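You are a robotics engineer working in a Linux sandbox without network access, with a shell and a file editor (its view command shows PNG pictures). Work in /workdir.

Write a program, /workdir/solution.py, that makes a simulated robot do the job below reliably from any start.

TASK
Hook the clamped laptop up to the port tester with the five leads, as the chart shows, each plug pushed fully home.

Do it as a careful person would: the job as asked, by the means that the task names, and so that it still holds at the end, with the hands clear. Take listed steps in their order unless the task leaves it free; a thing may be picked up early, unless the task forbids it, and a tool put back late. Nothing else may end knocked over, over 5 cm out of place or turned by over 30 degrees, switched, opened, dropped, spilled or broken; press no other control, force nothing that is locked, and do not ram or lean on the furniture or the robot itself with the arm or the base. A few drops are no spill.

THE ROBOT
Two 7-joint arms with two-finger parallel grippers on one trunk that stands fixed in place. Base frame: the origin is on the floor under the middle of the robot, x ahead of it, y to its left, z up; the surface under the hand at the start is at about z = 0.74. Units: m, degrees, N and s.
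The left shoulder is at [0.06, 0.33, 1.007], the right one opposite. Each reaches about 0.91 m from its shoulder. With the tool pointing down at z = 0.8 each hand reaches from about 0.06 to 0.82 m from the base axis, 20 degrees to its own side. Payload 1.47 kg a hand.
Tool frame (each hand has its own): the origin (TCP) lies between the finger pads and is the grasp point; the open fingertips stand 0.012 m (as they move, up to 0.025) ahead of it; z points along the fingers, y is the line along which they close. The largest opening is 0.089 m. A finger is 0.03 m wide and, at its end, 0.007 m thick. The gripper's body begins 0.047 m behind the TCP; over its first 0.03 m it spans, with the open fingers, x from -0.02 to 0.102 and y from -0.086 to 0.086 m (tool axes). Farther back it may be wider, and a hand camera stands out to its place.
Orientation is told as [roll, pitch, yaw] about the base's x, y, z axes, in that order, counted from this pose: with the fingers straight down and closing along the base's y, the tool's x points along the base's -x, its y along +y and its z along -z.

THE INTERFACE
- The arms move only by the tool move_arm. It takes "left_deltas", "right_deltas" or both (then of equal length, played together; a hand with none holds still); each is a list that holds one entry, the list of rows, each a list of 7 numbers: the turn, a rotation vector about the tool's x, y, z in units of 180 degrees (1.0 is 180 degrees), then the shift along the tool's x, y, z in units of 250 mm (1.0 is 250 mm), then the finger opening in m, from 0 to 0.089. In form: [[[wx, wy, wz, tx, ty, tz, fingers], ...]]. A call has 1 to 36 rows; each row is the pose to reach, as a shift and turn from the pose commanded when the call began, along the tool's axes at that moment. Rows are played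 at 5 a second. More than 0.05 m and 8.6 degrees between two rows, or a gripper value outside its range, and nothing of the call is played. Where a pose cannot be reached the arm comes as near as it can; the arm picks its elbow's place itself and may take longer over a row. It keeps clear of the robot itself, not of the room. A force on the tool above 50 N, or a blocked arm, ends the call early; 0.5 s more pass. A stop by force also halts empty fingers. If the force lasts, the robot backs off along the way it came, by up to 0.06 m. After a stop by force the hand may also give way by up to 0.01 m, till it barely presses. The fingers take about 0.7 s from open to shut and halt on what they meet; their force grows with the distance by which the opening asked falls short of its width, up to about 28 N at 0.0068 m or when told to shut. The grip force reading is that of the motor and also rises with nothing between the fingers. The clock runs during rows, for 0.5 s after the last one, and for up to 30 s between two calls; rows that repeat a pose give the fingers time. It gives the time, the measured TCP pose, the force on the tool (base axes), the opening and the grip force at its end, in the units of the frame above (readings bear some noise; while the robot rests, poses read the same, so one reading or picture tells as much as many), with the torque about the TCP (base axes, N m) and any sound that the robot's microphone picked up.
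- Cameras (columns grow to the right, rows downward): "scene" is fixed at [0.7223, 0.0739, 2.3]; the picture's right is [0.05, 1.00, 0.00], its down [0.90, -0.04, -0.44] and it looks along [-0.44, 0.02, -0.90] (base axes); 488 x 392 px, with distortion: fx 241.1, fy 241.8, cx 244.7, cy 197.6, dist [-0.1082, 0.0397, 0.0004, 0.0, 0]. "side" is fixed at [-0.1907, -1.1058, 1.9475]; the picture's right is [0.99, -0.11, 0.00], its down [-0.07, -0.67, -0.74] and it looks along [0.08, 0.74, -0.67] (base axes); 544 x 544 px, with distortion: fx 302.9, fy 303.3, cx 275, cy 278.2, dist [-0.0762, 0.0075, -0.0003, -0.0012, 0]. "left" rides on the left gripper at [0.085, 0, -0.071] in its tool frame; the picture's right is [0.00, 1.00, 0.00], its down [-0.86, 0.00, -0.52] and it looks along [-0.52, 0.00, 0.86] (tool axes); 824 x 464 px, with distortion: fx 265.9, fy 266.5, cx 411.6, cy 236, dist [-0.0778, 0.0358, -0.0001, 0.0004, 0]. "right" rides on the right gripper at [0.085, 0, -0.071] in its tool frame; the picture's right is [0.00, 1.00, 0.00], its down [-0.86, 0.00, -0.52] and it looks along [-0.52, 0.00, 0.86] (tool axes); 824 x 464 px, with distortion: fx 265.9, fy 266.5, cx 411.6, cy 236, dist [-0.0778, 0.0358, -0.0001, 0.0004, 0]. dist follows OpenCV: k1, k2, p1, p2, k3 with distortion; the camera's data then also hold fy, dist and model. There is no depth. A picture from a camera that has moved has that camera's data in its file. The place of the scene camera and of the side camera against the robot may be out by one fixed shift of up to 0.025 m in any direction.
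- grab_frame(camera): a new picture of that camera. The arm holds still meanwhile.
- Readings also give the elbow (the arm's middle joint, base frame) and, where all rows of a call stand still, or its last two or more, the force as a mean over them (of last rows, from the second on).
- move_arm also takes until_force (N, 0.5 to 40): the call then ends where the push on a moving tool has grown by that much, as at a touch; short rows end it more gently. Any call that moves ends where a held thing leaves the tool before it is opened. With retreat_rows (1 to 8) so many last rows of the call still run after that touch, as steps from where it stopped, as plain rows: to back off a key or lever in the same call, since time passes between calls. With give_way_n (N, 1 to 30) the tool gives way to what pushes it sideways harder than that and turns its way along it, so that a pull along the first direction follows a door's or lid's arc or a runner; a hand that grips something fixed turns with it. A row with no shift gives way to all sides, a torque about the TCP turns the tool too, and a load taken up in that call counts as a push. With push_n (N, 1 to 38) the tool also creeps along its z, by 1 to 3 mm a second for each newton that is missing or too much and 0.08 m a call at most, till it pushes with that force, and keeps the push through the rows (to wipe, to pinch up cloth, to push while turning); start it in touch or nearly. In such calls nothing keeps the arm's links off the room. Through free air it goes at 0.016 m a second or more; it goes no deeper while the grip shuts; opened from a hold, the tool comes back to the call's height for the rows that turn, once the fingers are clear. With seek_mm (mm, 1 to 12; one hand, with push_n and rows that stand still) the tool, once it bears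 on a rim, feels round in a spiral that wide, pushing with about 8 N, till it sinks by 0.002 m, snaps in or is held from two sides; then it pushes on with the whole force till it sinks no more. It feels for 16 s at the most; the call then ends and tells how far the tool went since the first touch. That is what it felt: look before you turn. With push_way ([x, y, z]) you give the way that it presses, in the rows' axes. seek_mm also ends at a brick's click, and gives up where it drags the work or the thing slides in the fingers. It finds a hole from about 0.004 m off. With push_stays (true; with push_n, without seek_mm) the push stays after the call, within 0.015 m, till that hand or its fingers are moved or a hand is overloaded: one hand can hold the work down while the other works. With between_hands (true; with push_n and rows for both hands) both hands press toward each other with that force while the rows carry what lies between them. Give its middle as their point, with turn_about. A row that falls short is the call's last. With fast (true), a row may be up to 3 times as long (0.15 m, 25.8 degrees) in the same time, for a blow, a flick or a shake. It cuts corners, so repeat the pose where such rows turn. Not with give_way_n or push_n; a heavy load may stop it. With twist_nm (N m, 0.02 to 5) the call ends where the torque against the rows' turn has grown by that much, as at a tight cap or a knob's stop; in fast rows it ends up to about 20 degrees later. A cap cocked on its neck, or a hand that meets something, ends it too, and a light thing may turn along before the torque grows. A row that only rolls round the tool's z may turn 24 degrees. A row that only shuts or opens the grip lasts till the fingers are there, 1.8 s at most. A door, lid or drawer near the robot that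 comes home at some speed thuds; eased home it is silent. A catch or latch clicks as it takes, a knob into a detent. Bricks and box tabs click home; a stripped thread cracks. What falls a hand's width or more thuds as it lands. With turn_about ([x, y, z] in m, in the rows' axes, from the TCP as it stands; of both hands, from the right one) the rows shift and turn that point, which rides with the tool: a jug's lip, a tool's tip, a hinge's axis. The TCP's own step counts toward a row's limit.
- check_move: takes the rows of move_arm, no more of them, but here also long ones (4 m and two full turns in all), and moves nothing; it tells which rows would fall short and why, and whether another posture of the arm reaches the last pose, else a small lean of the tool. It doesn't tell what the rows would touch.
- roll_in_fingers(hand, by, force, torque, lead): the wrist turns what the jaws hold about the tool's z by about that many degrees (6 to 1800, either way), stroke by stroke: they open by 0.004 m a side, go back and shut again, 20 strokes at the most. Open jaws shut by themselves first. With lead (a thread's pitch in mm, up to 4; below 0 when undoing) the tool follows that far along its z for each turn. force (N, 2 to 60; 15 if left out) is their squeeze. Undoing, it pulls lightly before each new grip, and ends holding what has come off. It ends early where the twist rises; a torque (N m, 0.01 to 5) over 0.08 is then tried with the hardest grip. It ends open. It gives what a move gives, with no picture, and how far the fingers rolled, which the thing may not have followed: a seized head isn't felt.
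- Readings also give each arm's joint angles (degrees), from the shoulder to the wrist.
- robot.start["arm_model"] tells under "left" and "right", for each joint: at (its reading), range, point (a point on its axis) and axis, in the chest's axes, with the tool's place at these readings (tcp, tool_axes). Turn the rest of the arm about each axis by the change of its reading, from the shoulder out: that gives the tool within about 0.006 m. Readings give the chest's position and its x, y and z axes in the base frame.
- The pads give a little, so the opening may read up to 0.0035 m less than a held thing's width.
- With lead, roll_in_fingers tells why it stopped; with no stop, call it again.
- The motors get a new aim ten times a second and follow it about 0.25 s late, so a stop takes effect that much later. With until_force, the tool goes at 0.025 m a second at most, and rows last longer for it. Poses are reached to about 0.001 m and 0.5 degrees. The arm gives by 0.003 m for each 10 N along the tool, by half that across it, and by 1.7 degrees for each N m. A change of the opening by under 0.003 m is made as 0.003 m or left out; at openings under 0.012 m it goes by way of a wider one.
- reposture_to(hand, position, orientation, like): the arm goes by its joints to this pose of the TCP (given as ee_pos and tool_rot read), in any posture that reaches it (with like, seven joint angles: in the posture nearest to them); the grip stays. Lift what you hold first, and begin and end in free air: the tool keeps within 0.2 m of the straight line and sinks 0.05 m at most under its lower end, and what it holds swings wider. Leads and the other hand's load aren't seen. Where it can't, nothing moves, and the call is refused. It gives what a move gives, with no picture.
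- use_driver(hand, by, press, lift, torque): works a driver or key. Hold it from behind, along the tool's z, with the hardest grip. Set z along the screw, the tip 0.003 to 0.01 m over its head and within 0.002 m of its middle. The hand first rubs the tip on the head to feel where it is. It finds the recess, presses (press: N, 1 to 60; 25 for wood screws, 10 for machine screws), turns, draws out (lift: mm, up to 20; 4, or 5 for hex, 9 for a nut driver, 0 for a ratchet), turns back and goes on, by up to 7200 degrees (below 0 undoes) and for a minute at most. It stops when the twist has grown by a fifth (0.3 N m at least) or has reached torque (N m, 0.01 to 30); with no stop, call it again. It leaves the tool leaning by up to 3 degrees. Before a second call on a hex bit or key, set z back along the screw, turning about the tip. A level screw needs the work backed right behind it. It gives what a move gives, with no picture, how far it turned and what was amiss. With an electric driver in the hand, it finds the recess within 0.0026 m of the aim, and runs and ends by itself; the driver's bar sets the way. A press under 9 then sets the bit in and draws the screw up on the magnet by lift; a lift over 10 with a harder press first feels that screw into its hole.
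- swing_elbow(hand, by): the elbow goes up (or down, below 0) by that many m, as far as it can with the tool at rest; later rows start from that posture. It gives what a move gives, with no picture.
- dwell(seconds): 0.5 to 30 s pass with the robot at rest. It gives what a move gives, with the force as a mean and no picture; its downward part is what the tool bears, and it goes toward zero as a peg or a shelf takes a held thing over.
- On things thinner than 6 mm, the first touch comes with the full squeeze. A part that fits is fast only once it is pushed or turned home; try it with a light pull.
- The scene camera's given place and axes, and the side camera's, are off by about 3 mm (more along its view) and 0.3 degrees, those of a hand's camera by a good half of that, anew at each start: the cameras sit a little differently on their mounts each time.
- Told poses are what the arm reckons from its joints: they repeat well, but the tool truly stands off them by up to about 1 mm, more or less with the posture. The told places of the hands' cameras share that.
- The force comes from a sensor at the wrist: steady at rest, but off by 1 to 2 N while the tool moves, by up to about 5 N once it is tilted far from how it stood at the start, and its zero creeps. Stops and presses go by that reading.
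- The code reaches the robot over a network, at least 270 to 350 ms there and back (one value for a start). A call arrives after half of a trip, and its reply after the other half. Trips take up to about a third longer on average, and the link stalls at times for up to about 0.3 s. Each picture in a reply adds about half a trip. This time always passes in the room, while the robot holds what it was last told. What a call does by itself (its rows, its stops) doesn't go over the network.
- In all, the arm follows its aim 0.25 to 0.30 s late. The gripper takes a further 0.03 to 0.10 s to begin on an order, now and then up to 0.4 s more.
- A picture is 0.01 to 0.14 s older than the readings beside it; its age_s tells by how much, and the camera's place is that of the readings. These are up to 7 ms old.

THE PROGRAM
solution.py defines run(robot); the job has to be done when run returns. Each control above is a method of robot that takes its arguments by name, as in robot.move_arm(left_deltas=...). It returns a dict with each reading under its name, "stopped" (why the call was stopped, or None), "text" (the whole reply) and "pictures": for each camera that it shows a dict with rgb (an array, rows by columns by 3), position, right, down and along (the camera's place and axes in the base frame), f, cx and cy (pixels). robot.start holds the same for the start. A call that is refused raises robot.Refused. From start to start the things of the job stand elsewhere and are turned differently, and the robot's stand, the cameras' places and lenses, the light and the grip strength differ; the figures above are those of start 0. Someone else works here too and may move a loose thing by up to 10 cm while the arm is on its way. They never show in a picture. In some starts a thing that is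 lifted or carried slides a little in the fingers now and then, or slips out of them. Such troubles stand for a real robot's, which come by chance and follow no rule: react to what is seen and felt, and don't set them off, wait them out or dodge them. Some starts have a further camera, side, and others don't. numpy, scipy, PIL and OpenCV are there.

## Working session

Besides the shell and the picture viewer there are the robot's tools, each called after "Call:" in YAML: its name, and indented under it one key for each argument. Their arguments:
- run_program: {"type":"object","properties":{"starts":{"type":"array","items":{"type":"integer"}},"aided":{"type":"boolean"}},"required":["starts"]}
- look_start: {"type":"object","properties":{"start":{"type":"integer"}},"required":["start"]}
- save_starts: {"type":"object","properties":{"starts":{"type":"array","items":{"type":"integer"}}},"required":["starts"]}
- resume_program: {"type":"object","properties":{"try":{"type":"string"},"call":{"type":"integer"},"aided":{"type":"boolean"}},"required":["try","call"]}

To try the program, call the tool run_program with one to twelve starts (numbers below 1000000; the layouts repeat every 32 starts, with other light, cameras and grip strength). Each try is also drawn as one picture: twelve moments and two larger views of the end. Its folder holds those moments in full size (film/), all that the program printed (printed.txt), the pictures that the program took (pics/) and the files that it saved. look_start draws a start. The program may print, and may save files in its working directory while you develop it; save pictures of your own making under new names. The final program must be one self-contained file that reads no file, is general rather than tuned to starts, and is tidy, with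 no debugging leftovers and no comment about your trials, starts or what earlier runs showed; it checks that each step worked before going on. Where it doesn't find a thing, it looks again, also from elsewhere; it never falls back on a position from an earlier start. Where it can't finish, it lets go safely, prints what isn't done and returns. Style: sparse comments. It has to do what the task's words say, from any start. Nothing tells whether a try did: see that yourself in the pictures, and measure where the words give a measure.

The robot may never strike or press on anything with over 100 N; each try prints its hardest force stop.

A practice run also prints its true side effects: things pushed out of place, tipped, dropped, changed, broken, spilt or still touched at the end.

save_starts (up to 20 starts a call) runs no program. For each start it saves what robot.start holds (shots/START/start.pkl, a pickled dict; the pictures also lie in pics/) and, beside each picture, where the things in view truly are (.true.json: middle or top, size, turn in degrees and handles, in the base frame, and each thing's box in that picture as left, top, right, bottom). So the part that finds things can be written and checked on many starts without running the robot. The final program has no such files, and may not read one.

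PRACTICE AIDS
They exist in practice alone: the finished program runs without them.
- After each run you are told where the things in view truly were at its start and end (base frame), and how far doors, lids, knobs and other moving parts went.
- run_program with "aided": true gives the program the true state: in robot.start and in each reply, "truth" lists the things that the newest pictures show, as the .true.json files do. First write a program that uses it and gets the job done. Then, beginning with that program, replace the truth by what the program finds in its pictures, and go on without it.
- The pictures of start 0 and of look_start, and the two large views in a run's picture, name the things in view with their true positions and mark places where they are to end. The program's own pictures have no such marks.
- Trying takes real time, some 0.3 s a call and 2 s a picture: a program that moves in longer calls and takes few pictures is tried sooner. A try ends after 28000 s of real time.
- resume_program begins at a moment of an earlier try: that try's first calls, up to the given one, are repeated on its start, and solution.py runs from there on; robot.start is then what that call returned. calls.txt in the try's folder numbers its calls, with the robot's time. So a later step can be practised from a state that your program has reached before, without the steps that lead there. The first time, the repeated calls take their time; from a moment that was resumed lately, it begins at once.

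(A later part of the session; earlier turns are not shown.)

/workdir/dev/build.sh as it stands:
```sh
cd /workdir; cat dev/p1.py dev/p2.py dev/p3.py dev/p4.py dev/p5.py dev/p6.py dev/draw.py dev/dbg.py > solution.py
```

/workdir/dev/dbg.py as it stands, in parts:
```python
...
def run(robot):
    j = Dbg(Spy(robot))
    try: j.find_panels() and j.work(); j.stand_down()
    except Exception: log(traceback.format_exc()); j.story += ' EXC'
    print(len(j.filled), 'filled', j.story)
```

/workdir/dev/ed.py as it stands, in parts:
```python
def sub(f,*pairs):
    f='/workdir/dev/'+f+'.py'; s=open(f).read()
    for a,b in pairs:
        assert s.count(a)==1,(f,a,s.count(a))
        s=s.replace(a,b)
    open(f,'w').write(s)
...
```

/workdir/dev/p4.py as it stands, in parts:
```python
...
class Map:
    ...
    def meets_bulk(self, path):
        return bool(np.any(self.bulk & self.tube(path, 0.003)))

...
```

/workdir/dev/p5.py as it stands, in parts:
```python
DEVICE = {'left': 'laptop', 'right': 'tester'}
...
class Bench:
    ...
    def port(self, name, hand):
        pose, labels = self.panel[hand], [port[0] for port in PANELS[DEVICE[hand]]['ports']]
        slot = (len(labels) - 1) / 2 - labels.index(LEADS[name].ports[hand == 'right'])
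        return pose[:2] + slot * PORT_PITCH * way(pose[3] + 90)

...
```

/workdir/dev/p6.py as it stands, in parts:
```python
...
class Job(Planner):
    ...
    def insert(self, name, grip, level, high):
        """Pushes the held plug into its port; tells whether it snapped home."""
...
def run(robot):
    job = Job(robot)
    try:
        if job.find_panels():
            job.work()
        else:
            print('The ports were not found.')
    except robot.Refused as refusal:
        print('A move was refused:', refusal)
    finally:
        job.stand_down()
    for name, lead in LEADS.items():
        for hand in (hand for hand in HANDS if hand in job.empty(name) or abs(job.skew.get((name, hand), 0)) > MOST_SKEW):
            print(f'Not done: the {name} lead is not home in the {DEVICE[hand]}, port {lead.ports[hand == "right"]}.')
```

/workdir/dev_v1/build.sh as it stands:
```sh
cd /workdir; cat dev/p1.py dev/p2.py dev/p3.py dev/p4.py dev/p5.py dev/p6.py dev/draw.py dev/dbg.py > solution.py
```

```bash
cd /workdir; sed -n 14,215p dev/p5.py
```

```text
SHOULDER = np.array([0.06, 0.33])
ELBOW_OUT = [-40, 35, 80, 85, -28, 96, -140]

# A grip is the hand, the turn of its tool against the plug, its lean, how far behind the plug's middle it takes hold,
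# and how far ahead of that the fingers come down to slide in round the plug.
Grip = namedtuple('Grip', 'hand flip pitch back run_in', defaults=(0, LEAN, 0.006, 0))
Step = namedtuple('Step', 'cost kind place details')


def in_reach(hand, place, yaw, pitch):
    """Whether an arm gets its tool down on the bench at this place and yaw."""
    arm = (place + 0.25 * np.sin(np.radians(pitch)) * way(yaw)) * [1, SIDE[hand]] - SHOULDER
    return (0.24 < length(arm)) & (length(arm) < 0.70) & (bearing(arm) - 28 < SIDE[hand] * yaw) & (SIDE[hand] * yaw < 172)


def bend(first, second):
    """How far a cord turns left between its plugs once both point ahead; the laptop's plug comes first, or it would loop."""
    run = np.r_[[first.place], first.cord[:50], second.cord[:50][::-1], [second.place]]
    return wrap(np.diff(bearing(np.diff(run, axis=0)))).sum() + wrap(first.yaw) - wrap(second.yaw)


def towed(plug, along, start, ends):
    """Where a plug comes to lie when its cord, pinched so far from it, is pulled to each of the ends."""
    span, facing = max(length(plug.place - start), min(along, TOW_SPAN)), bearing(plug.place - ends)
    moves = length(plug.place - ends) > span + 0.01
    return np.where(moves[:, None], ends + span * way(facing), plug.place), np.where(moves, facing, plug.yaw), moves


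class Bench:
    """What the robot sees of the devices and the leads."""

    def __init__(self, robot):
        self.robot, self.arms = robot, Arms(robot)
        self.shift = {hand: np.zeros(3) for hand in HANDS}
        self.panel, self.plugs, self.hung, self.skew, self.filled, self.map = {}, {}, {}, {}, set(), None

    @property
    def face(self):
        return np.mean([pose[0] for pose in self.panel.values()])

    @property
    def middle(self):
        return np.mean([pose[1] for pose in self.panel.values()])

    def port(self, name, hand):
        pose, labels = self.panel[hand], [port[0] for port in PANELS[DEVICE[hand]]['ports']]
        slot = (len(labels) - 1) / 2 - labels.index(LEADS[name].ports[hand == 'right'])
        return pose[:2] + slot * PORT_PITCH * way(pose[3] + 90)

    def empty(self, name):
        return [hand for hand in HANDS if (name, hand) not in self.filled]

    def bound(self, name):
        """A lead's loose plugs, each with the hand whose device it goes into."""
        hands, plugs = self.empty(name), self.plugs[name]
        if len(hands) > len(plugs) > 0 and (plugs[0].cord[-1] - plugs[0].place) @ way(plugs[0].yaw + 90) > 0:
            hands.reverse()
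        return list(zip(hands, plugs))

    def view(self, hand):
        return View(self.arms.picture(hand), self.shift[hand])

    def above(self, hand, depth, side, height, pitch):
        """The pose that holds a hand's camera over its half of the bench."""
        turn = attitude(0, pitch)
        return np.array([self.face - depth, self.middle + side * SIDE[hand], TABLE + height]) - turn @ CAMERA, turn

    def find_panels(self):
        """Finds both rows of ports from afar, then measures them from close by; tells whether that worked."""
        pictures = self.robot.start['pictures']
        for x, y in ((0.45, 0.12), (0.38, 0.2), (0.52, 0.2), (0.45, 0.12)):
            rough = {hand: search_panel(View(pictures[hand]), DEVICE[hand]) for hand in HANDS}
            gap = rough['left'][1] - rough['right'][1]
            if min(score for score, _ in rough.values()) > 0.4 and abs(gap[0]) < 0.05 and 0.2 < gap[1] < 0.45:
                self.panel = {hand: pose for hand, (_, pose) in rough.items()}
                if self.measure_panels():
                    return True
            self.arms.move({hand: (np.array([x, y * SIDE[hand], TABLE + 0.25]), attitude(0, LEAN)) for hand in HANDS}, settle=2)
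            pictures = {hand: self.arms.picture(hand) for hand in HANDS}
        return False

    def measure_panels(self):
        self.arms.move({hand: self.above(hand, 0.33, 0.17, 0.2, 10) for hand in HANDS})
        for hand in HANDS:
            contrast, shift = mounting_shift(self.arms.picture(hand))
            self.shift[hand] = shift * (contrast > 0.2)
        self.arms.move({hand: (np.array([pose[0] - 0.022, pose[1], TABLE + 0.11]), attitude(0, LEAN))
                        for hand, pose in self.panel.items()}, settle=2)
        for hand in HANDS:
            view = self.view(hand)
            fits = [fit_panel(view, DEVICE[hand], self.panel[hand] + [0, slip * PORT_PITCH, 0, 0]) for slip in (0, -1, 1)]
            share, self.panel[hand] = max(fits, key=lambda fit: fit[0])
            if share < 0.65:
                return False
        return True

    def hidden(self, grid):
        """Where the devices stand, and what lies beyond the bench's front edge."""
        mask = grid[..., 0] < self.face - WORK_DEPTH
        for hand, pose in self.panel.items():
            mask |= (grid[..., 0] > pose[0] - 0.003) & (np.abs(grid[..., 1] - pose[1]) < PANELS[DEVICE[hand]]['half'] / 1000 + 0.03)
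        return mask

    def stub(self, name, hand, skew=0, out=0.042):
        """Where the cord of a plug that sits in its port, askew by so much, shows on the map."""
        eye = self.map.eyes[HANDS.index(hand)]
        place = self.port(name, hand) - out * way(self.panel[hand][3] + skew)
        return eye[:2] + (place - eye[:2]) * (eye[2] - TABLE - 0.003) / (eye[2] - TABLE - PORT_HEIGHT)

    def skew_of(self, name, hand):
        """How far a plug is turned in its port, and whether the map shows it there at all."""
        skews = np.arange(-40, 41)
        boots = np.stack([self.stub(name, hand, skews, out) for out in np.linspace(0.034, 0.052, 10)], 1)
        middle, *flanks = (self.map.at(self.map.share[name], boots + side * way(skews + 90)[:, None]).mean(1) for side in (0, 0.007, -0.007))
        best = ndimage.gaussian_filter1d(middle - sum(flanks) / 4 - 0.003 * np.abs(skews), 3).argmax()
        return skews[best], middle[best] > 0.3

    def step_back(self, side=0.17):
        """Both hands high over the bench, with the elbows swung out, where the wrists can turn farthest."""
        self.arms.opening = dict.fromkeys(HANDS, WIDE)
        poses = {hand: self.above(hand, 0.222, side, 0.405, 8) for hand in HANDS}
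        self.arms.move(poses, settle=1)
        for hand, (place, _) in poses.items():
            if np.abs(np.subtract(self.arms.reading[hand + '_joint angles'], ELBOW_OUT))[:3].max() > 35:
                self.arms.reposture(hand, place, [0, 8, 0], ELBOW_OUT)

    def survey(self, side=0.17):
        self.step_back(side)
        centre = np.array([self.face, self.middle])
        self.map = Map([self.view(hand) for hand in HANDS], centre + [-0.35, -0.52], centre + [0.02, 0.44], 0.001, self.hidden)
        self.skew, self.hung = {}, {}
        for port in sorted(self.filled):
            skew, shows = self.skew_of(*port)
            cord = self.map.trace(port[0], self.stub(*port, skew), skew)
            if shows and cord[0, 0] - cord[:, 0].min() > 0.02 or self.map.meets_bulk(cord[:6]):
                self.skew[port], self.hung[port] = skew, cord
        self.filled = set(self.hung)
        for name in LEADS:
            found = [plug for plug in (self.map.plugs(name) if self.empty(name) else []) if self.is_loose(name, plug.place, 0.03)]
            self.plugs[name] = self.map.part(name, sorted(found, key=lambda plug: not plug.shows)[:len(self.empty(name))])
        for name in LEADS:
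            lacking = len(self.empty(name)) - len(self.plugs[name])
            if lacking:
                self.plugs[name] += self.covered_plugs(name)[:lacking]
            if len(self.plugs[name]) == 2 and bend(*self.plugs[name]) < 0:
                self.plugs[name].reverse()

    def is_loose(self, name, place, margin):
        return all(length(place - cord[0]) > margin for port, cord in self.hung.items() if port[0] == name)

    def covered_plugs(self, name):
        """Where plugs that don't show must lie, going by their cord."""
        def end_of(run, hidden):
            yaw = bearing(run[-1] - run[-7])
            cord = np.r_[run, run[-1] + np.outer(np.arange(1, hidden + 1), CORD_STEP * way(yaw))][::-1]
            return Plug(cord[0] + (BODY / 2 + BOOT) * way(yaw), yaw, cord[:CORD_STEPS // 2], False)

        def on_bench(run):
            return self.face - run[-1, 0] < WORK_DEPTH - 0.015

        starts = [(cord[0], self.skew[port]) for port, cord in self.hung.items() if port[0] == name]
        starts += [(plug.cord[0], plug.yaw) for plug in self.plugs[name]]
        runs = [run for start in starts for run in [self.map.trace(name, *start, CORD_STEPS)] if len(run) > CORD_STEPS // 2]
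        traced = [end_of(run, CORD_STEPS - len(run)) for run in runs]
        if runs and on_bench(runs[0]):
            return traced
        known = (cv2.dilate(self.map.clutter.astype(np.uint8), disc(0.03 / self.map.res)) > 0) | (self.face - self.map.grid[..., 0] < 0.06)
        for cord in [*self.hung.values(), *(np.r_[[plug.place], plug.cord] for plugs in self.plugs.values() for plug in plugs)]:
            known |= self.map.tube(cord, 0.012)
        cord = self.map.stray_cord(name, known)
        if cord is None or len(cord) < 24:
            return traced
        own = [plug.cord for plug in self.plugs[name]] + [run for port, run in self.hung.items() if port[0] == name]
        return [end_of(run[:-4], 0) for run in (cord, cord[::-1])
                if on_bench(run) and all(distance.cdist(run[-8:], each).min() > 0.005 for each in own)] + traced

    def room(self, name, plugs, cords=()):
        """Each cell's distance from all but these plugs and cords: from anything, from solid things, and from what mustn't be shoved."""
        own = np.zeros_like(self.map.seen)
        for cord in [*cords, *(plug.cord for plug in plugs)]:
            own |= self.map.tube(cord, 0.009)
        for plug in plugs:
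            own |= self.map.tube(plug.place + np.outer([-0.02, 0.022], way(plug.yaw)), LEADS[name].width / 2 + 0.009)
        bulky = cv2.dilate(self.map.bulk.astype(np.uint8), disc(0.024 / self.map.res)) > 0
        fixed = bulky | self.map.clutter | ~self.map.seen | (self.face - self.map.grid[..., 0] < 0.006)
        solid, cords = fixed.copy(), np.zeros_like(fixed)
        for other, lead in LEADS.items():
            # Shadows and metal come close to black and white.
            lying = self.map.share[other] > 0.4 if np.ptp(lead.tint) else (self.map.share[other] > 0.85) & ~own
            solid |= (cv2.morphologyEx((self.map.share[other] > 0.85).astype(np.uint8), cv2.MORPH_OPEN, disc(0.01 / self.map.res)) > 0) & ~own
            for each in self.plugs[other]:
                if not any(each is plug for plug in plugs):
                    lying |= self.map.tube(each.cord, 0.002)
                    solid |= self.map.tube(each.place + np.outer([-0.017, 0.014], way(each.yaw)), lead.width / 2)
            for port, cord in self.hung.items():
                if port[0] == other:
                    raised = self.map.tube(cord[:17] - [0.005, 0], 0.016) | self.map.tube(self.port(*port) - [[0, 0], [0.045, 0]], 0.035)
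                    lying |= self.map.tube(cord, 0.002)
                    fixed |= raised | (self.map.tube(cord, 0.002) & (other != name))
                    solid |= raised
            cords |= lying & ~(own & (other == name))
        return [cv2.distanceTransform(1 - taken.astype(np.uint8), cv2.DIST_L2, 3) * self.map.res for taken in (solid | cords, solid, fixed)]
```

```bash
cd /workdir; cat dev/ed.py; python - <<'E'
import sys; sys.path.insert(0,'dev')
from ed import *
sub('p6',("""            print(f'Not done: the {name} lead is not home in the {DEVICE[hand]}, port {lead.ports[hand == "right"]}.')
""","""            print(f'Not done: the {name} lead is not home in the {DEVICE[hand]}, port {lead.ports[hand == "right"]}.')
        if any(port[0] == name and job.map.meets_bulk(cord) for port, cord in job.hung.items()):
            print(f'Not right: the {name} lead is caught in something loose and has drawn it out of place.')
"""))
sub('dbg',("""    print(len(j.filled), 'filled', j.story)""","""    print(len(j.filled), 'filled', j.story, 'CLOTH' * any(j.map.meets_bulk(c) for c in j.hung.values()))"""))
E
sh dev/build.sh; python -c "import solution"; tail -5 dev/p6.py
```

```text
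def sub(f,*pairs):
    f='/workdir/dev/'+f+'.py'; s=open(f).read()
    for a,b in pairs:
        assert s.count(a)==1,(f,a,s.count(a))
        s=s.replace(a,b)
    open(f,'w').write(s)
def between(f,a,b,new):
    f='/workdir/dev/'+f+'.py'; s=open(f).read(); i=s.index(a); j=s.index(b,i) if b else len(s)
    open(f,'w').write(s[:i]+new+s[j:])
    for name, lead in LEADS.items():
        for hand in (hand for hand in HANDS if hand in job.empty(name) or abs(job.skew.get((name, hand), 0)) > MOST_SKEW):
            print(f'Not done: the {name} lead is not home in the {DEVICE[hand]}, port {lead.ports[hand == "right"]}.')
        if any(port[0] == name and job.map.meets_bulk(cord) for port, cord in job.hung.items()):
            print(f'Not right: the {name} lead is caught in something loose and has drawn it out of place.')
```

Call:
run_program:
  starts: [132,110,135,103,160,161,162,163]

```text
start 132: the program ran to its end; ended at 1859 s after 895 calls; force stops 0; side effects: none; picture: runs/044_start132/film.png
truly, at the start (base frame, m): power lead middle [0.298, -0.005, 0.741]; power plug middle [0.433, 0.019, 0.746], turned -92.0 degrees; power plug middle [0.431, -0.039, 0.746], turned -92.0 degrees; network lead middle [0.438, -0.336, 0.744]; network plug middle [0.577, -0.317, 0.747], turned -92.0 degrees; network plug middle [0.571, -0.374, 0.747], turned -92.0 degrees; video lead middle [0.383, 0.006, 0.745]; video plug middle [0.518, -0.008, 0.746], turned -112.0 degrees; video plug middle [0.497, -0.062, 0.746], turned -112.0 degrees; data lead middle [0.479, 0.095, 0.743]; data plug middle [0.6, 0.159, 0.745], turned -75.0 degrees; data plug middle [0.615, 0.103, 0.745], turned -75.0 degrees; sound lead middle [0.421, -0.26, 0.744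]; sound plug middle [0.52, -0.163, 0.745], turned -54.0 degrees; sound plug middle [0.554, -0.21, 0.745], turned -58.0 degrees; swab tube middle [0.625, -0.437, 0.784], turned -90.0 degrees
truly, at the end (base frame, m): power lead middle [0.269, -0.005, 0.734]; power plug middle [0.401, 0.042, 0.746], turned -76.0 degrees; power plug middle [0.389, 0.023, 0.746], turned -61.0 degrees; network lead middle [0.436, -0.321, 0.743]; network plug middle [0.57, -0.304, 0.747], turned -99.0 degrees; network plug middle [0.571, -0.374, 0.747], turned -96.0 degrees; video lead middle [0.55, -0.007, 0.76]; video plug middle [0.62, 0.125, 0.782], turned -87.0 degrees; video plug middle [0.572, -0.098, 0.747], turned -145.0 degrees; data lead middle [0.53, -0.087, 0.763]; data plug middle [0.62, 0.093, 0.782], turned -87.0 degrees; data plug middle [0.621, -0.266, 0.782], turned -90.0 degrees; sound lead middle [0.535, -0.12, 0.762]; sound plug middle [0.623, -0.299, 0.782], turned -90.0 degrees; sound plug middle [0.623, 0.06, 0.782], turned 83.0 degrees; swab tube middle [0.625, -0.437, 0.784], turned -90.0 degrees
5 filled  Iv(rim) Iv(rim)(no30)(no38)(no35)!!^ Iv(no30)(no38)!! dv? rv? rv rv dv^ dv^ rv rv^! rv5^! dv5^ rv5 rv^ Ls? Is dv8 dv4? rv dv5? dv4? dv^? Dv6^? rv7 dv5^ rv5 dv6? rv? dv5^? dv8? rv5 dv8? dd dv6^ rv7^! rv8? dv5? rv? dv5? rv dv8 dv8 dv^ rv8? dv5 rv5 dv8 rv5? dv7 dv5^ dv8? rv5 dv6 rv dv8? dv5 dv8 rv!? rv5!? dd rd Id(rim) Id(rim)? dv? dv5 rv^!? rv^!? dv5^? Iv(no30)(no38)!!?

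start 110: the program ran to its end; ended at 879 s after 390 calls; force stops 0; side effects: none; picture: runs/044_start110/film.png
truly, at the start (base frame, m): power lead middle [0.467, 0.199, 0.743]; power plug middle [0.598, 0.157, 0.746], turned -120.0 degrees; power plug middle [0.569, 0.107, 0.746], turned -120.0 degrees; network lead middle [0.443, -0.298, 0.743]; network plug middle [0.579, -0.272, 0.747], turned -91.0 degrees; network plug middle [0.578, -0.33, 0.747], turned -91.0 degrees; video lead middle [0.479, -0.026, 0.743]; video plug middle [0.595, 0.047, 0.746], turned -70.0 degrees; video plug middle [0.615, -0.007, 0.746], turned -70.0 degrees; data lead middle [0.336, 0.188, 0.743]; data plug middle [0.448, 0.269, 0.746], turned -67.0 degrees; data plug middle [0.469, 0.215, 0.746], turned -64.0 degrees; sound lead middle [0.425, -0.202, 0.743]; sound plug middle [0.54, -0.122, 0.745], turned -67.0 degrees; sound plug middle [0.562, -0.176, 0.745], turned -67.0 degrees; swab tube middle [0.625, -0.387, 0.784], turned -90.0 degrees
truly, at the end (base frame, m): power lead middle [0.519, 0.081, 0.761]; power plug middle [0.621, 0.243, 0.782], turned -90.0 degrees; power plug middle [0.621, -0.084, 0.782], turned -91.0 degrees; network lead middle [0.518, 0.046, 0.763]; network plug middle [0.622, 0.21, 0.782], turned -90.0 degrees; network plug middle [0.623, -0.117, 0.782], turned -90.0 degrees; video lead middle [0.52, 0.014, 0.758]; video plug middle [0.62, 0.176, 0.782], turned -90.0 degrees; video plug middle [0.621, -0.149, 0.782], turned -90.0 degrees; data lead middle [0.534, -0.041, 0.765]; data plug middle [0.62, 0.144, 0.781], turned -90.0 degrees; data plug middle [0.621, -0.216, 0.782], turned -90.0 degrees; sound lead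 middle [0.529, -0.069, 0.761]; sound plug middle [0.623, 0.11, 0.782], turned -89.0 degrees; sound plug middle [0.623, -0.248, 0.782], turned -91.0 degrees; swab tube middle [0.625, -0.387, 0.784], turned -90.0 degrees
10 filled  dv Iv(rim) Iv(rim) ds Is(rim) Is dd dd dd dd dd Id(rim) Id(rim) dp dp dp Ip(rim) Ip(rim) dn rn In InPPPPPPPPPP

start 135: the program ran to its end; ended at 850 s after 381 calls; force stops 0; side effects: none; picture: runs/044_start135/film.png
truly, at the start (base frame, m): power lead middle [0.417, 0.219, 0.743]; power plug middle [0.549, 0.262, 0.746], turned -81.0 degrees; power plug middle [0.553, 0.2, 0.746], turned -83.0 degrees; network lead middle [0.492, -0.262, 0.743]; network plug middle [0.602, -0.176, 0.747], turned -64.0 degrees; network plug middle [0.628, -0.228, 0.747], turned -64.0 degrees; video lead middle [0.506, 0.069, 0.744]; video plug middle [0.618, 0.145, 0.746], turned -73.0 degrees; video plug middle [0.643, 0.092, 0.746], turned -71.0 degrees; data lead middle [0.526, 0.197, 0.744]; data plug middle [0.628, 0.277, 0.745], turned -71.0 degrees; data plug middle [0.666, 0.228, 0.745], turned -65.0 degrees; sound lead middle [0.46, 0.037, 0.744]; sound plug middle [0.6, 0.027, 0.746], turned -101.0 degrees; sound plug middle [0.584, -0.027, 0.745], turned -106.0 degrees
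truly, at the end (base frame, m): power lead middle [0.569, 0.179, 0.762]; power plug middle [0.671, 0.343, 0.782], turned -91.0 degrees; power plug middle [0.671, 0.016, 0.782], turned -91.0 degrees; network lead middle [0.568, 0.14, 0.765]; network plug middle [0.672, 0.309, 0.782], turned -90.0 degrees; network plug middle [0.673, -0.017, 0.782], turned -90.0 degrees; video lead middle [0.58, 0.118, 0.764]; video plug middle [0.67, -0.05, 0.782], turned -89.0 degrees; video plug middle [0.67, 0.277, 0.782], turned 90.0 degrees; data lead middle [0.582, 0.059, 0.763]; data plug middle [0.67, 0.243, 0.782], turned -90.0 degrees; data plug middle [0.67, -0.116, 0.782], turned -90.0 degrees; sound lead middle [0.581, 0.031, 0.76]; sound plug middle [0.673, 0.21, 0.782], turned -89.0 degrees; sound plug middle [0.673, -0.149, 0.782], turned -90.0 degrees; screen cloth middle [0.486, -0.111, 0.749], its own corners [[0.529, 0.09, 0.757], [0.497, -0.106, 0.741], [0.57, -0.271, 0.741], [0.342, -0.13, 0.741]], 50% lying open
10 filled  Lv(rim) Iv(rim) ds ds Is Is dd dd dd Id(rim) dd Id(rim) Ip(rim) Ip(rim) dn dn dn dn rn In InPPPPPPPPPP CLOTH

start 103: the program ran to its end; ended at 1096 s after 484 calls; force stops 0; side effects: none; picture: runs/044_start103/film.png
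truly, at the start (base frame, m): power lead middle [0.417, 0.219, 0.743]; power plug middle [0.549, 0.262, 0.746], turned -81.0 degrees; power plug middle [0.553, 0.2, 0.746], turned -83.0 degrees; network lead middle [0.492, -0.262, 0.743]; network plug middle [0.602, -0.176, 0.747], turned -64.0 degrees; network plug middle [0.628, -0.228, 0.747], turned -64.0 degrees; video lead middle [0.506, 0.069, 0.744]; video plug middle [0.618, 0.145, 0.746], turned -73.0 degrees; video plug middle [0.643, 0.092, 0.746], turned -71.0 degrees; data lead middle [0.526, 0.197, 0.744]; data plug middle [0.628, 0.277, 0.745], turned -71.0 degrees; data plug middle [0.666, 0.228, 0.745], turned -65.0 degrees; sound lead middle [0.46, 0.037, 0.744]; sound plug middle [0.6, 0.027, 0.746], turned -101.0 degrees; sound plug middle [0.584, -0.027, 0.745], turned -106.0 degrees
truly, at the end (base frame, m): power lead middle [0.569, 0.18, 0.761]; power plug middle [0.671, 0.342, 0.782], turned -90.0 degrees; power plug middle [0.671, 0.016, 0.782], turned -91.0 degrees; network lead middle [0.568, 0.14, 0.764]; network plug middle [0.672, 0.309, 0.782], turned -90.0 degrees; network plug middle [0.673, -0.017, 0.782], turned -90.0 degrees; video lead middle [0.569, 0.113, 0.76]; video plug middle [0.67, -0.05, 0.782], turned 90.0 degrees; video plug middle [0.67, 0.276, 0.782], turned 90.0 degrees; data lead middle [0.581, 0.062, 0.764]; data plug middle [0.67, 0.243, 0.782], turned -90.0 degrees; data plug middle [0.67, -0.116, 0.782], turned -91.0 degrees; sound lead middle [0.58, 0.03, 0.76]; sound plug middle [0.673, 0.21, 0.782], turned -89.0 degrees; sound plug middle [0.673, -0.149, 0.782], turned -91.0 degrees; screen cloth middle [0.487, -0.112, 0.749], its own corners [[0.527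, 0.09, 0.757], [0.499, -0.109, 0.741], [0.571, -0.276, 0.741], [0.341, -0.131, 0.741]], 50% lying open
10 filled  Lv(rim)!!^ Lv(rim)(no30)(no38)(no35)!! rv rv5! dv5 dv rv5 dv Iv(rim) Iv(rim) ds Is Is dd dd dd Id(rim) Id(rim) dp Ip(rim) Ip(rim) dn dn dn rn In(rim) InPPPPPPPPPP CLOTH

start 160: the program ran to its end; ended at 918 s after 410 calls; force stops 0; side effects: none; picture: runs/044_start160/film.png
truly, at the start (base frame, m): power lead middle [0.479, 0.014, 0.743]; power plug middle [0.607, 0.062, 0.746], turned -84.0 degrees; power plug middle [0.617, 0.005, 0.746], turned -81.0 degrees; network lead middle [0.443, -0.24, 0.743]; network plug middle [0.582, -0.24, 0.747], turned -102.0 degrees; network plug middle [0.57, -0.297, 0.747], turned -102.0 degrees; video lead middle [0.385, -0.005, 0.744]; video plug middle [0.514, 0.007, 0.746], turned -97.0 degrees; video plug middle [0.523, -0.047, 0.746], turned -97.0 degrees; data lead middle [0.438, 0.265, 0.743]; data plug middle [0.571, 0.298, 0.745], turned -88.0 degrees; data plug middle [0.573, 0.24, 0.745], turned -88.0 degrees; sound lead middle [0.45, -0.151, 0.743]; sound plug middle [0.586, -0.115, 0.745], turned -87.0 degrees; sound plug middle [0.588, -0.173, 0.745], turned -87.0 degrees
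truly, at the end (base frame, m): power lead middle [0.52, 0.08, 0.758]; power plug middle [0.621, 0.242, 0.782], turned -89.0 degrees; power plug middle [0.621, -0.084, 0.782], turned -90.0 degrees; network lead middle [0.519, 0.046, 0.761]; network plug middle [0.623, 0.209, 0.782], turned -90.0 degrees; network plug middle [0.622, -0.117, 0.782], turned -90.0 degrees; video lead middle [0.521, 0.007, 0.76]; video plug middle [0.62, 0.176, 0.782], turned -90.0 degrees; video plug middle [0.62, -0.15, 0.782], turned -90.0 degrees; data lead middle [0.53, -0.036, 0.766]; data plug middle [0.62, 0.143, 0.781], turned -90.0 degrees; data plug middle [0.62, -0.216, 0.782], turned -90.0 degrees; sound lead middle [0.53, -0.07, 0.761]; sound plug middle [0.623, 0.11, 0.782], turned -90.0 degrees; sound plug middle [0.623, -0.249, 0.782], turned -90.0 degrees; swab tube middle [0.625, -0.387, 0.784], turned -90.0 degrees
10 filled  Is Is(rim) dv dv4 dv dp Ip(rim) Ip(rim) dd rv dv dv dv Iv(rim) Iv(rim) dn dn rn In(rim) In rd Id(rim) Id(rim)PPPPPPPPPP

start 161: the program ran to its end; ended at 1057 s after 487 calls; force stops 0; side effects: none; picture: runs/044_start161/film.png
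truly, at the start (base frame, m): power lead middle [0.471, 0.201, 0.744]; power plug middle [0.608, 0.199, 0.746], turned -101.0 degrees; power plug middle [0.596, 0.143, 0.746], turned -103.0 degrees; network lead middle [0.512, -0.278, 0.743]; network plug middle [0.621, -0.19, 0.747], turned -63.0 degrees; network plug middle [0.647, -0.242, 0.747], turned -63.0 degrees; video lead middle [0.509, 0.091, 0.743]; video plug middle [0.646, 0.086, 0.746], turned -104.0 degrees; video plug middle [0.632, 0.03, 0.746], turned -104.0 degrees; data lead middle [0.528, 0.253, 0.743]; data plug middle [0.65, 0.315, 0.745], turned -75.0 degrees; data plug middle [0.665, 0.259, 0.745], turned -75.0 degrees; sound lead middle [0.467, -0.067, 0.743]; sound plug middle [0.599, -0.023, 0.745], turned -83.0 degrees; sound plug middle [0.606, -0.08, 0.745], turned -83.0 degrees; swab tube middle [0.675, -0.337, 0.784], turned -90.0 degrees
truly, at the end (base frame, m): power lead middle [0.569, 0.13, 0.761]; power plug middle [0.671, 0.293, 0.782], turned -90.0 degrees; power plug middle [0.671, -0.034, 0.782], turned -90.0 degrees; network lead middle [0.568, 0.096, 0.763]; network plug middle [0.672, 0.259, 0.781], turned -90.0 degrees; network plug middle [0.672, -0.066, 0.782], turned -90.0 degrees; video lead middle [0.57, 0.064, 0.758]; video plug middle [0.67, 0.226, 0.782], turned -88.0 degrees; video plug middle [0.67, -0.1, 0.782], turned -90.0 degrees; data lead middle [0.58, 0.014, 0.765]; data plug middle [0.67, 0.193, 0.781], turned -90.0 degrees; data plug middle [0.671, -0.166, 0.782], turned -90.0 degrees; sound lead middle [0.58, -0.02, 0.761]; sound plug middle [0.673, 0.161, 0.782], turned -89.0 degrees; sound plug middle [0.673, -0.198, 0.782], turned -91.0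 degrees; swab tube middle [0.675, -0.337, 0.784], turned -90.0 degrees
10 filled  Iv(rim) Iv(rim) ds ds Is Is dp dp rp dp dp Ip(rim) Ip(rim) dd dd rd Id(rim) Id(rim)!! dd Id(rim) dn dn dn dn dn rn In dn InPPPPPPPPPP

start 162: the program ran to its end; ended at 976 s after 431 calls; force stops 0; side effects: none; picture: runs/044_start162/film.png
truly, at the start (base frame, m): power lead middle [0.524, 0.046, 0.743]; power plug middle [0.659, 0.069, 0.746], turned -92.0 degrees; power plug middle [0.657, 0.011, 0.746], turned -92.0 degrees; network lead middle [0.443, -0.361, 0.743]; network plug middle [0.558, -0.283, 0.747], turned -68.0 degrees; network plug middle [0.58, -0.337, 0.747], turned -68.0 degrees; video lead middle [0.427, -0.106, 0.744]; video plug middle [0.529, -0.049, 0.746], turned -90.0 degrees; video plug middle [0.579, -0.1, 0.746], turned -82.0 degrees; data lead middle [0.381, 0.181, 0.743]; data plug middle [0.518, 0.173, 0.745], turned -105.0 degrees; data plug middle [0.502, 0.118, 0.745], turned -105.0 degrees; sound lead middle [0.487, -0.155, 0.743]; sound plug middle [0.631, -0.148, 0.745], turned -101.0 degrees; sound plug middle [0.612, -0.205, 0.745], turned -89.0 degrees; swab tube middle [0.675, -0.487, 0.784], turned -90.0 degrees
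truly, at the end (base frame, m): power lead middle [0.569, -0.018, 0.761]; power plug middle [0.671, 0.143, 0.782], turned -90.0 degrees; power plug middle [0.671, -0.184, 0.782], turned -91.0 degrees; network lead middle [0.569, -0.054, 0.762]; network plug middle [0.672, 0.109, 0.782], turned -90.0 degrees; network plug middle [0.673, -0.217, 0.782], turned -90.0 degrees; video lead middle [0.572, -0.081, 0.757]; video plug middle [0.67, 0.076, 0.782], turned -90.0 degrees; video plug middle [0.67, -0.25, 0.781], turned -90.0 degrees; data lead middle [0.58, -0.136, 0.765]; data plug middle [0.67, 0.043, 0.782], turned -90.0 degrees; data plug middle [0.671, -0.316, 0.782], turned -90.0 degrees; sound lead middle [0.58, -0.168, 0.761]; sound plug middle [0.673, 0.01, 0.782], turned -89.0 degrees; sound plug middle [0.673, -0.349, 0.782], turned -91.0 degrees; swab tube middle [0.675, -0.487, 0.784], turned -90.0 degrees
10 filled  Iv(rim) Iv(rim)(no30) ds Is ds rs Is(rim)(no30) dp dp Ip(rim) Ip(rim) dn rn In In rd dd Id(rim)(no30)(no38)!! dd rd dd Id(rim) Id(rim)PPPPPPPPPP

start 163: the program ran to its end; ended at 860 s after 407 calls; force stops 0; side effects: none; picture: runs/044_start163/film.png
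truly, at the start (base frame, m): power lead middle [0.474, 0.041, 0.743]; power plug middle [0.594, 0.106, 0.746], turned -79.0 degrees; power plug middle [0.613, 0.051, 0.746], turned -74.0 degrees; network lead middle [0.491, -0.351, 0.743]; network plug middle [0.621, -0.304, 0.747], turned -82.0 degrees; network plug middle [0.629, -0.362, 0.747], turned -82.0 degrees; video lead middle [0.45, 0.034, 0.745]; video plug middle [0.572, -0.038, 0.746], turned -131.0 degrees; video plug middle [0.523, -0.079, 0.746], turned -129.0 degrees; data lead middle [0.508, 0.296, 0.743]; data plug middle [0.632, 0.239, 0.745], turned -127.0 degrees; data plug middle [0.598, 0.193, 0.745], turned -127.0 degrees; sound lead middle [0.473, -0.153, 0.743]; sound plug middle [0.613, -0.148, 0.745], turned -100.0 degrees; sound plug middle [0.603, -0.205, 0.745], turned -100.0 degrees; swab tube middle [0.675, -0.437, 0.784], turned -90.0 degrees
truly, at the end (base frame, m): power lead middle [0.569, 0.031, 0.759]; power plug middle [0.671, 0.192, 0.782], turned -89.0 degrees; power plug middle [0.671, -0.133, 0.782], turned -92.0 degrees; network lead middle [0.569, -0.004, 0.762]; network plug middle [0.672, 0.159, 0.782], turned -90.0 degrees; network plug middle [0.672, -0.166, 0.782], turned -90.0 degrees; video lead middle [0.569, -0.037, 0.76]; video plug middle [0.67, 0.126, 0.782], turned -89.0 degrees; video plug middle [0.67, -0.2, 0.782], turned -90.0 degrees; data lead middle [0.58, -0.086, 0.766]; data plug middle [0.67, 0.094, 0.781], turned -90.0 degrees; data plug middle [0.671, -0.266, 0.782], turned -90.0 degrees; sound lead middle [0.579, -0.119, 0.762]; sound plug middle [0.673, 0.06, 0.782], turned -89.0 degrees; sound plug middle [0.673, -0.299, 0.782],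 turned -90.0 degrees; swab tube middle [0.675, -0.437, 0.784], turned -90.0 degrees
10 filled  Iv(rim) Iv(rim) dp Ip(rim) Ip(rim) ds ds Is Is dn rn In(rim) dn In dd dd rd Id(rim) dd Id! Id(rim)PPPPPPPPPP
```

```bash
cd /workdir; head -60 runs/044_start132/log.txt; echo; grep -h "push\|plug_in\|fit_pa\|mounting" runs/044_start163/log.txt | head -60
```

```text
    search_panel 0.88 
    search_panel 0.75 
    mounting_shift 0.56 [1.5 1.1 1. ]
    mounting_shift 0.34 [ 0.3 -0.5  0.5]
    fit_panel 0.91 
    fit_panel 0.37 
    fit_panel 0.37 
    fit_panel 0.83 
    fit_panel 0.55 
    fit_panel 0.49 
  reposture left
  reposture right
0 t=20 call 11 plug_in video c0.2 (0.12 0.03 -20) left 
    fit_plug 0.75 
   push 10 [-6.334  0.139  0.   ] None [-4.8, 0.5, 1.9] False
  !! stopped stopped in row 5 (left hand): it sank and bears again, or is held from two sides; the commanded pose is now th call 22
   push 30 [4.666 0.539 3.6  ] snap [-26.1, 6.5, 9.1] False
1 t=64 call 28 plug_in video c0.2 (0.14 -0.02 -20) right 
    fit_plug 0.68 
   push 10 [-6.775 -0.588 -0.   ] None [-7.5, -1.4, 2.7] False
  !! stopped stopped in row 5 (right hand): it sank and bears again, or is held from two sides; the commanded pose is now t call 40
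   push 30 [ 0.525 -0.088  3.9  ] None [-1.4, 0.1, -0.9] True
   push 38 [ 3.425 -0.188  2.8  ] None [-33.1, -6.3, 10.8] False
   push 35 [1.  0.1 0.4] None [-3.4, -1.2, 3.2] True
   !! insert failed
   lower rest 0.0022
2 t=126 call 57 plug_in video c0.3 (0.24 -0.05 -36) right 
    fit_plug 0.83 
   push 10 [-4.975  0.712 -0.6  ] None [-3.0, 0.6, -0.4] False
   push 30 [-4.075  2.012 -2.5  ] None [-3.8, -0.4, 1.1] True
   push 38 [ 3.325  4.112 -3.7  ] None [-28.7, -3.1, 8.1] False
   !! opening 0.0
   !! insert failed
  skew {('video', 'left'): 6}
3 t=171 call 79 drag video c1.6 right (0.12 -0.09 -74)>(0.26 -0.00 -74)
  !! survey 4 misses ['power']
4 t=198 call 90 relay video c2.0 (0.29 -0.02 175) ('right', 180, -15)  >(0.23 0.00 15)
    fit_plug 0.59 
  !! survey 5 misses ['power']
5 t=229 call 105 relay video c1.5 (0.25 -0.02 155) ('left', 0, -15)  >(0.23 0.00 -35)
    fit_plug 0.81 
6 t=262 call 120 relay video c1.5 (0.26 0.01 133) ('left', 0, -15)  >(0.23 0.00 -35)
    fit_plug 0.75 
7 t=293 call 135 drag video c2.0 left (0.21 -0.00 31)>(0.09 0.06 76)
   lower rest 0.0035
8 t=307 call 143 drag video c2.0 left (0.24 -0.01 48)>(0.09 0.06 95)
   lower rest 0.0032
9 t=322 call 151 relay video c3.1 (0.29 0.03 138) ('left', 0, 0)  >(0.21 0.00 -35)
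    fit_plug 0.67 
  reposture left
10 t=354 call 167 relay video c3.0 (0.24 0.03 121) ('left', 0, 0)  >(0.23 0.00 -35)
    fit_plug 0.78 
   lower rest 0.0083
   !! opening 0.0289
   !! opening 0.0289
   !! pick failed
  reposture left
11 t=374 call 177 relay video c5.0 (0.24 0.02 124) ('right', 180, -15)  >(0.23 0.00 15)
    fit_plug 0.66 
   lower rest 0.0082

    mounting_shift 0.52 [ 0.  -0.2  5.2]
    mounting_shift 0.32 [ 0.8  1.5 -2.4]
    fit_panel 0.95 
    fit_panel 0.39 
    fit_panel 0.42 
    fit_panel 0.26 
    fit_panel 0.18 
    fit_panel 0.42 
    mounting_shift 0.51 [ 0.  -0.2  5.2]
    mounting_shift 0.32 [ 0.8  1.7 -2.7]
    fit_panel 0.93 
    fit_panel 0.37 
    fit_panel 0.41 
    fit_panel 0.02 
    fit_panel 0.17 
    fit_panel 0.02 
    mounting_shift 0.51 [ 0.  -0.2  5.2]
    mounting_shift 0.31 [ 0.8  1.7 -2.7]
    fit_panel 0.96 
    fit_panel 0.39 
    fit_panel 0.41 
    fit_panel 0.47 
    fit_panel 0.18 
    fit_panel 0.50 
    mounting_shift 0.51 [ 0.1 -0.2  5.3]
    mounting_shift 0.31 [ 0.8  1.5 -2.4]
    fit_panel 0.94 
    fit_panel 0.40 
    fit_panel 0.40 
    fit_panel 0.83 
    fit_panel 0.50 
    fit_panel 0.47 
0 t=62 call 38 plug_in video c0.2 (0.12 0.01 -41) left 
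   push 10 [-8.172 -0.651 -0.6  ] None [-1.6, 0.0, -1.1] True
1 t=99 call 54 plug_in video c0.2 (0.16 -0.04 -55) right 
   push 10 [-7.291  1.083  0.   ] None [-7.2, -0.3, 0.7] False
   push 30 [ 0.809  0.383 -0.4  ] snap [-5.5, -0.6, 1.2] True
3 t=178 call 83 plug_in power c0.2 (0.18 0.17 40) left 
   push 10 [-7.873 -0.45  -0.5  ] None [-6.0, -0.6, 1.4] False
4 t=212 call 99 plug_in power c0.7 (0.07 0.10 -22) right 
   push 10 [-9.486  1.283  0.1  ] None [1.1, 0.3, -0.4] True
7 t=296 call 137 plug_in sound c0.3 (0.24 -0.14 -31) right 
   push 10 [-10.349   1.682  -0.5  ] None [-4.8, 1.5, -0.5] False
   push 30 [-0.049  1.682 -0.9  ] snap [-4.6, -0.6, 2.1] True
8 t=330 call 152 plug_in sound c0.3 (0.22 -0.06 74) left 
   push 10 [-10.971   0.249  -0.3  ] None [-6.4, 1.2, 2.6] False
   push 30 [-1.371 -0.451 -0.7  ] snap [-5.6, 1.3, 2.1] True
11 t=419 call 194 plug_in network c0.2 (0.06 -0.32 -15) right 
   push 10 [-10.138   1.383   0.1  ] None [-5.5, 0.7, -0.5] False
   push 30 [-0.138  2.683  0.4  ] snap [-5.3, -1.1, 1.0] True
13 t=476 call 222 plug_in network c0.4 (0.24 -0.06 65) left 
   push 10 [-8.823 -0.05  -0.1  ] None [-4.9, 0.3, 2.9] False
   push 30 [ 0.977 -0.35  -0.4  ] snap [-3.8, -0.6, 0.6] True
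17 t=585 call 275 plug_in data c0.2 (0.14 0.29 21) left 
   push 10 [-7.222 -0.651 -0.3  ] None [-8.4, 1.4, 1.1] False
19 t=648 call 303 plug_in data c0.4 (0.24 0.08 -84) right 
20 t=666 call 314 plug_in data c0.4 (0.25 0.06 -101) right 
   push 10 [-10.196   0.082  -0.7  ] None [-1.3, 0.2, -0.4] True
```

View /workdir/runs/044_start132/film.png

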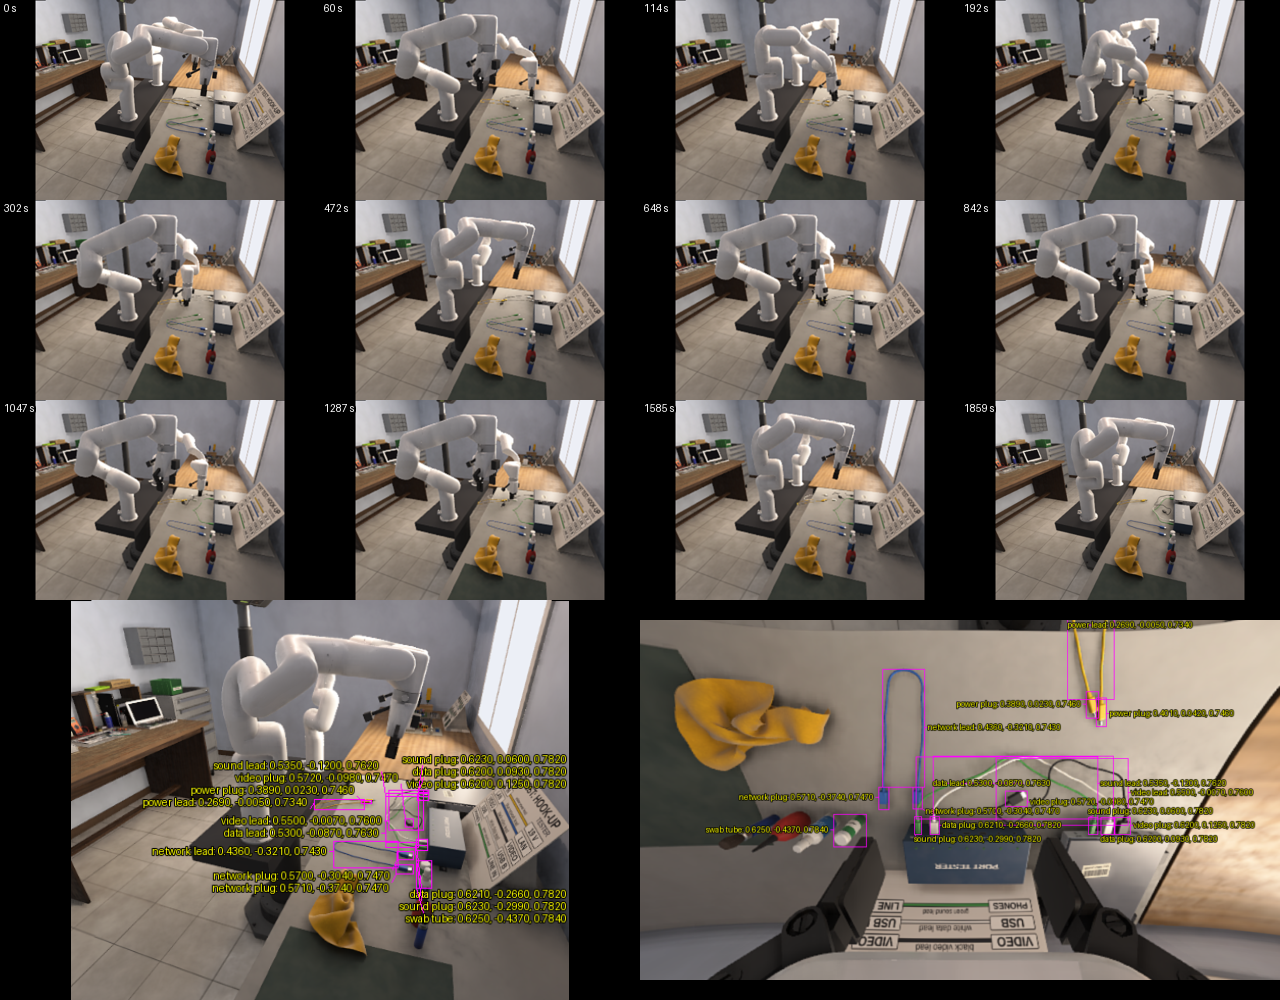

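```bash
cd /workdir; ls runs/044_start132 | head -20; ls runs/044_start132/pics | head -30; sed -n 10,75p runs/044_start132/calls.txt | cut -c1-220
```

```text
calls.txt
film
film.png
log.txt
m00.png
m01.png
m02.png
m03.png
m04.png
m05.png
m06.png
m07.png
m08.png
m09.png
m10.png
m11.png
m12.png
m13.png
m14.png
m15.png
000_left.json
000_left.png
000_right.json
000_right.png
000_scene.json
000_scene.png
000_side.json
000_side.png
002_left.json
002_left.png
003_right.json
003_right.png
006_left.json
006_left.png
007_right.json
007_right.png
013_left.json
013_left.png
014_right.json
014_right.png
017_left.json
017_left.png
035_left.json
035_left.png
036_right.json
036_right.png
039_right.json
039_right.png
073_left.json
073_left.png
10 20.3 s grab_frame
11 20.7 s grab_frame
12 26.8 s move_arm
13 27.1 s grab_frame
14 28.8 s move_arm
15 31.1 s move_arm
16 32.8 s move_arm
17 34.5 s move_arm
18 36.5 s move_arm
19 40.2 s move_arm
20 43.1 s move_arm
21 44.4 s move_arm
22 54.7 s move_arm
23 57.4 s move_arm
24 60.0 s move_arm
25 61.4 s move_arm
26 64.1 s move_arm
27 64.4 s grab_frame
28 64.9 s grab_frame
29 69.8 s move_arm
30 70.1 s grab_frame
31 71.7 s move_arm
32 74.1 s move_arm
33 75.3 s move_arm
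34 77.0 s move_arm
35 78.7 s move_arm
36 80.5 s move_arm
37 84.0 s move_arm
38 86.9 s move_arm
39 88.1 s move_arm
40 94.7 s move_arm
41 97.4 s move_arm
42 100.3 s move_arm
43 102.6 s move_arm
44 103.8 s move_arm
45 105.1 s move_arm
46 107.9 s move_arm
47 110.4 s move_arm
48 112.0 s move_arm
49 113.9 s move_arm
50 116.1 s move_arm
51 117.6 s move_arm
52 119.8 s move_arm
53 121.2 s move_arm
54 122.8 s move_arm
55 126.0 s move_arm
56 126.3 s grab_frame
57 126.7 s grab_frame
58 132.7 s move_arm
59 133.0 s grab_frame
60 134.5 s move_arm
61 136.6 s move_arm
62 137.8 s move_arm
63 139.5 s move_arm
64 141.4 s move_arm
65 143.3 s move_arm
66 146.9 s move_arm
67 149.8 s move_arm
68 152.9 s move_arm
69 156.3 s move_arm
70 158.4 s move_arm
71 159.6 s move_arm
72 161.3 s move_arm
73 163.5 s move_arm
74 165.3 s move_arm
75 166.8 s move_arm
```

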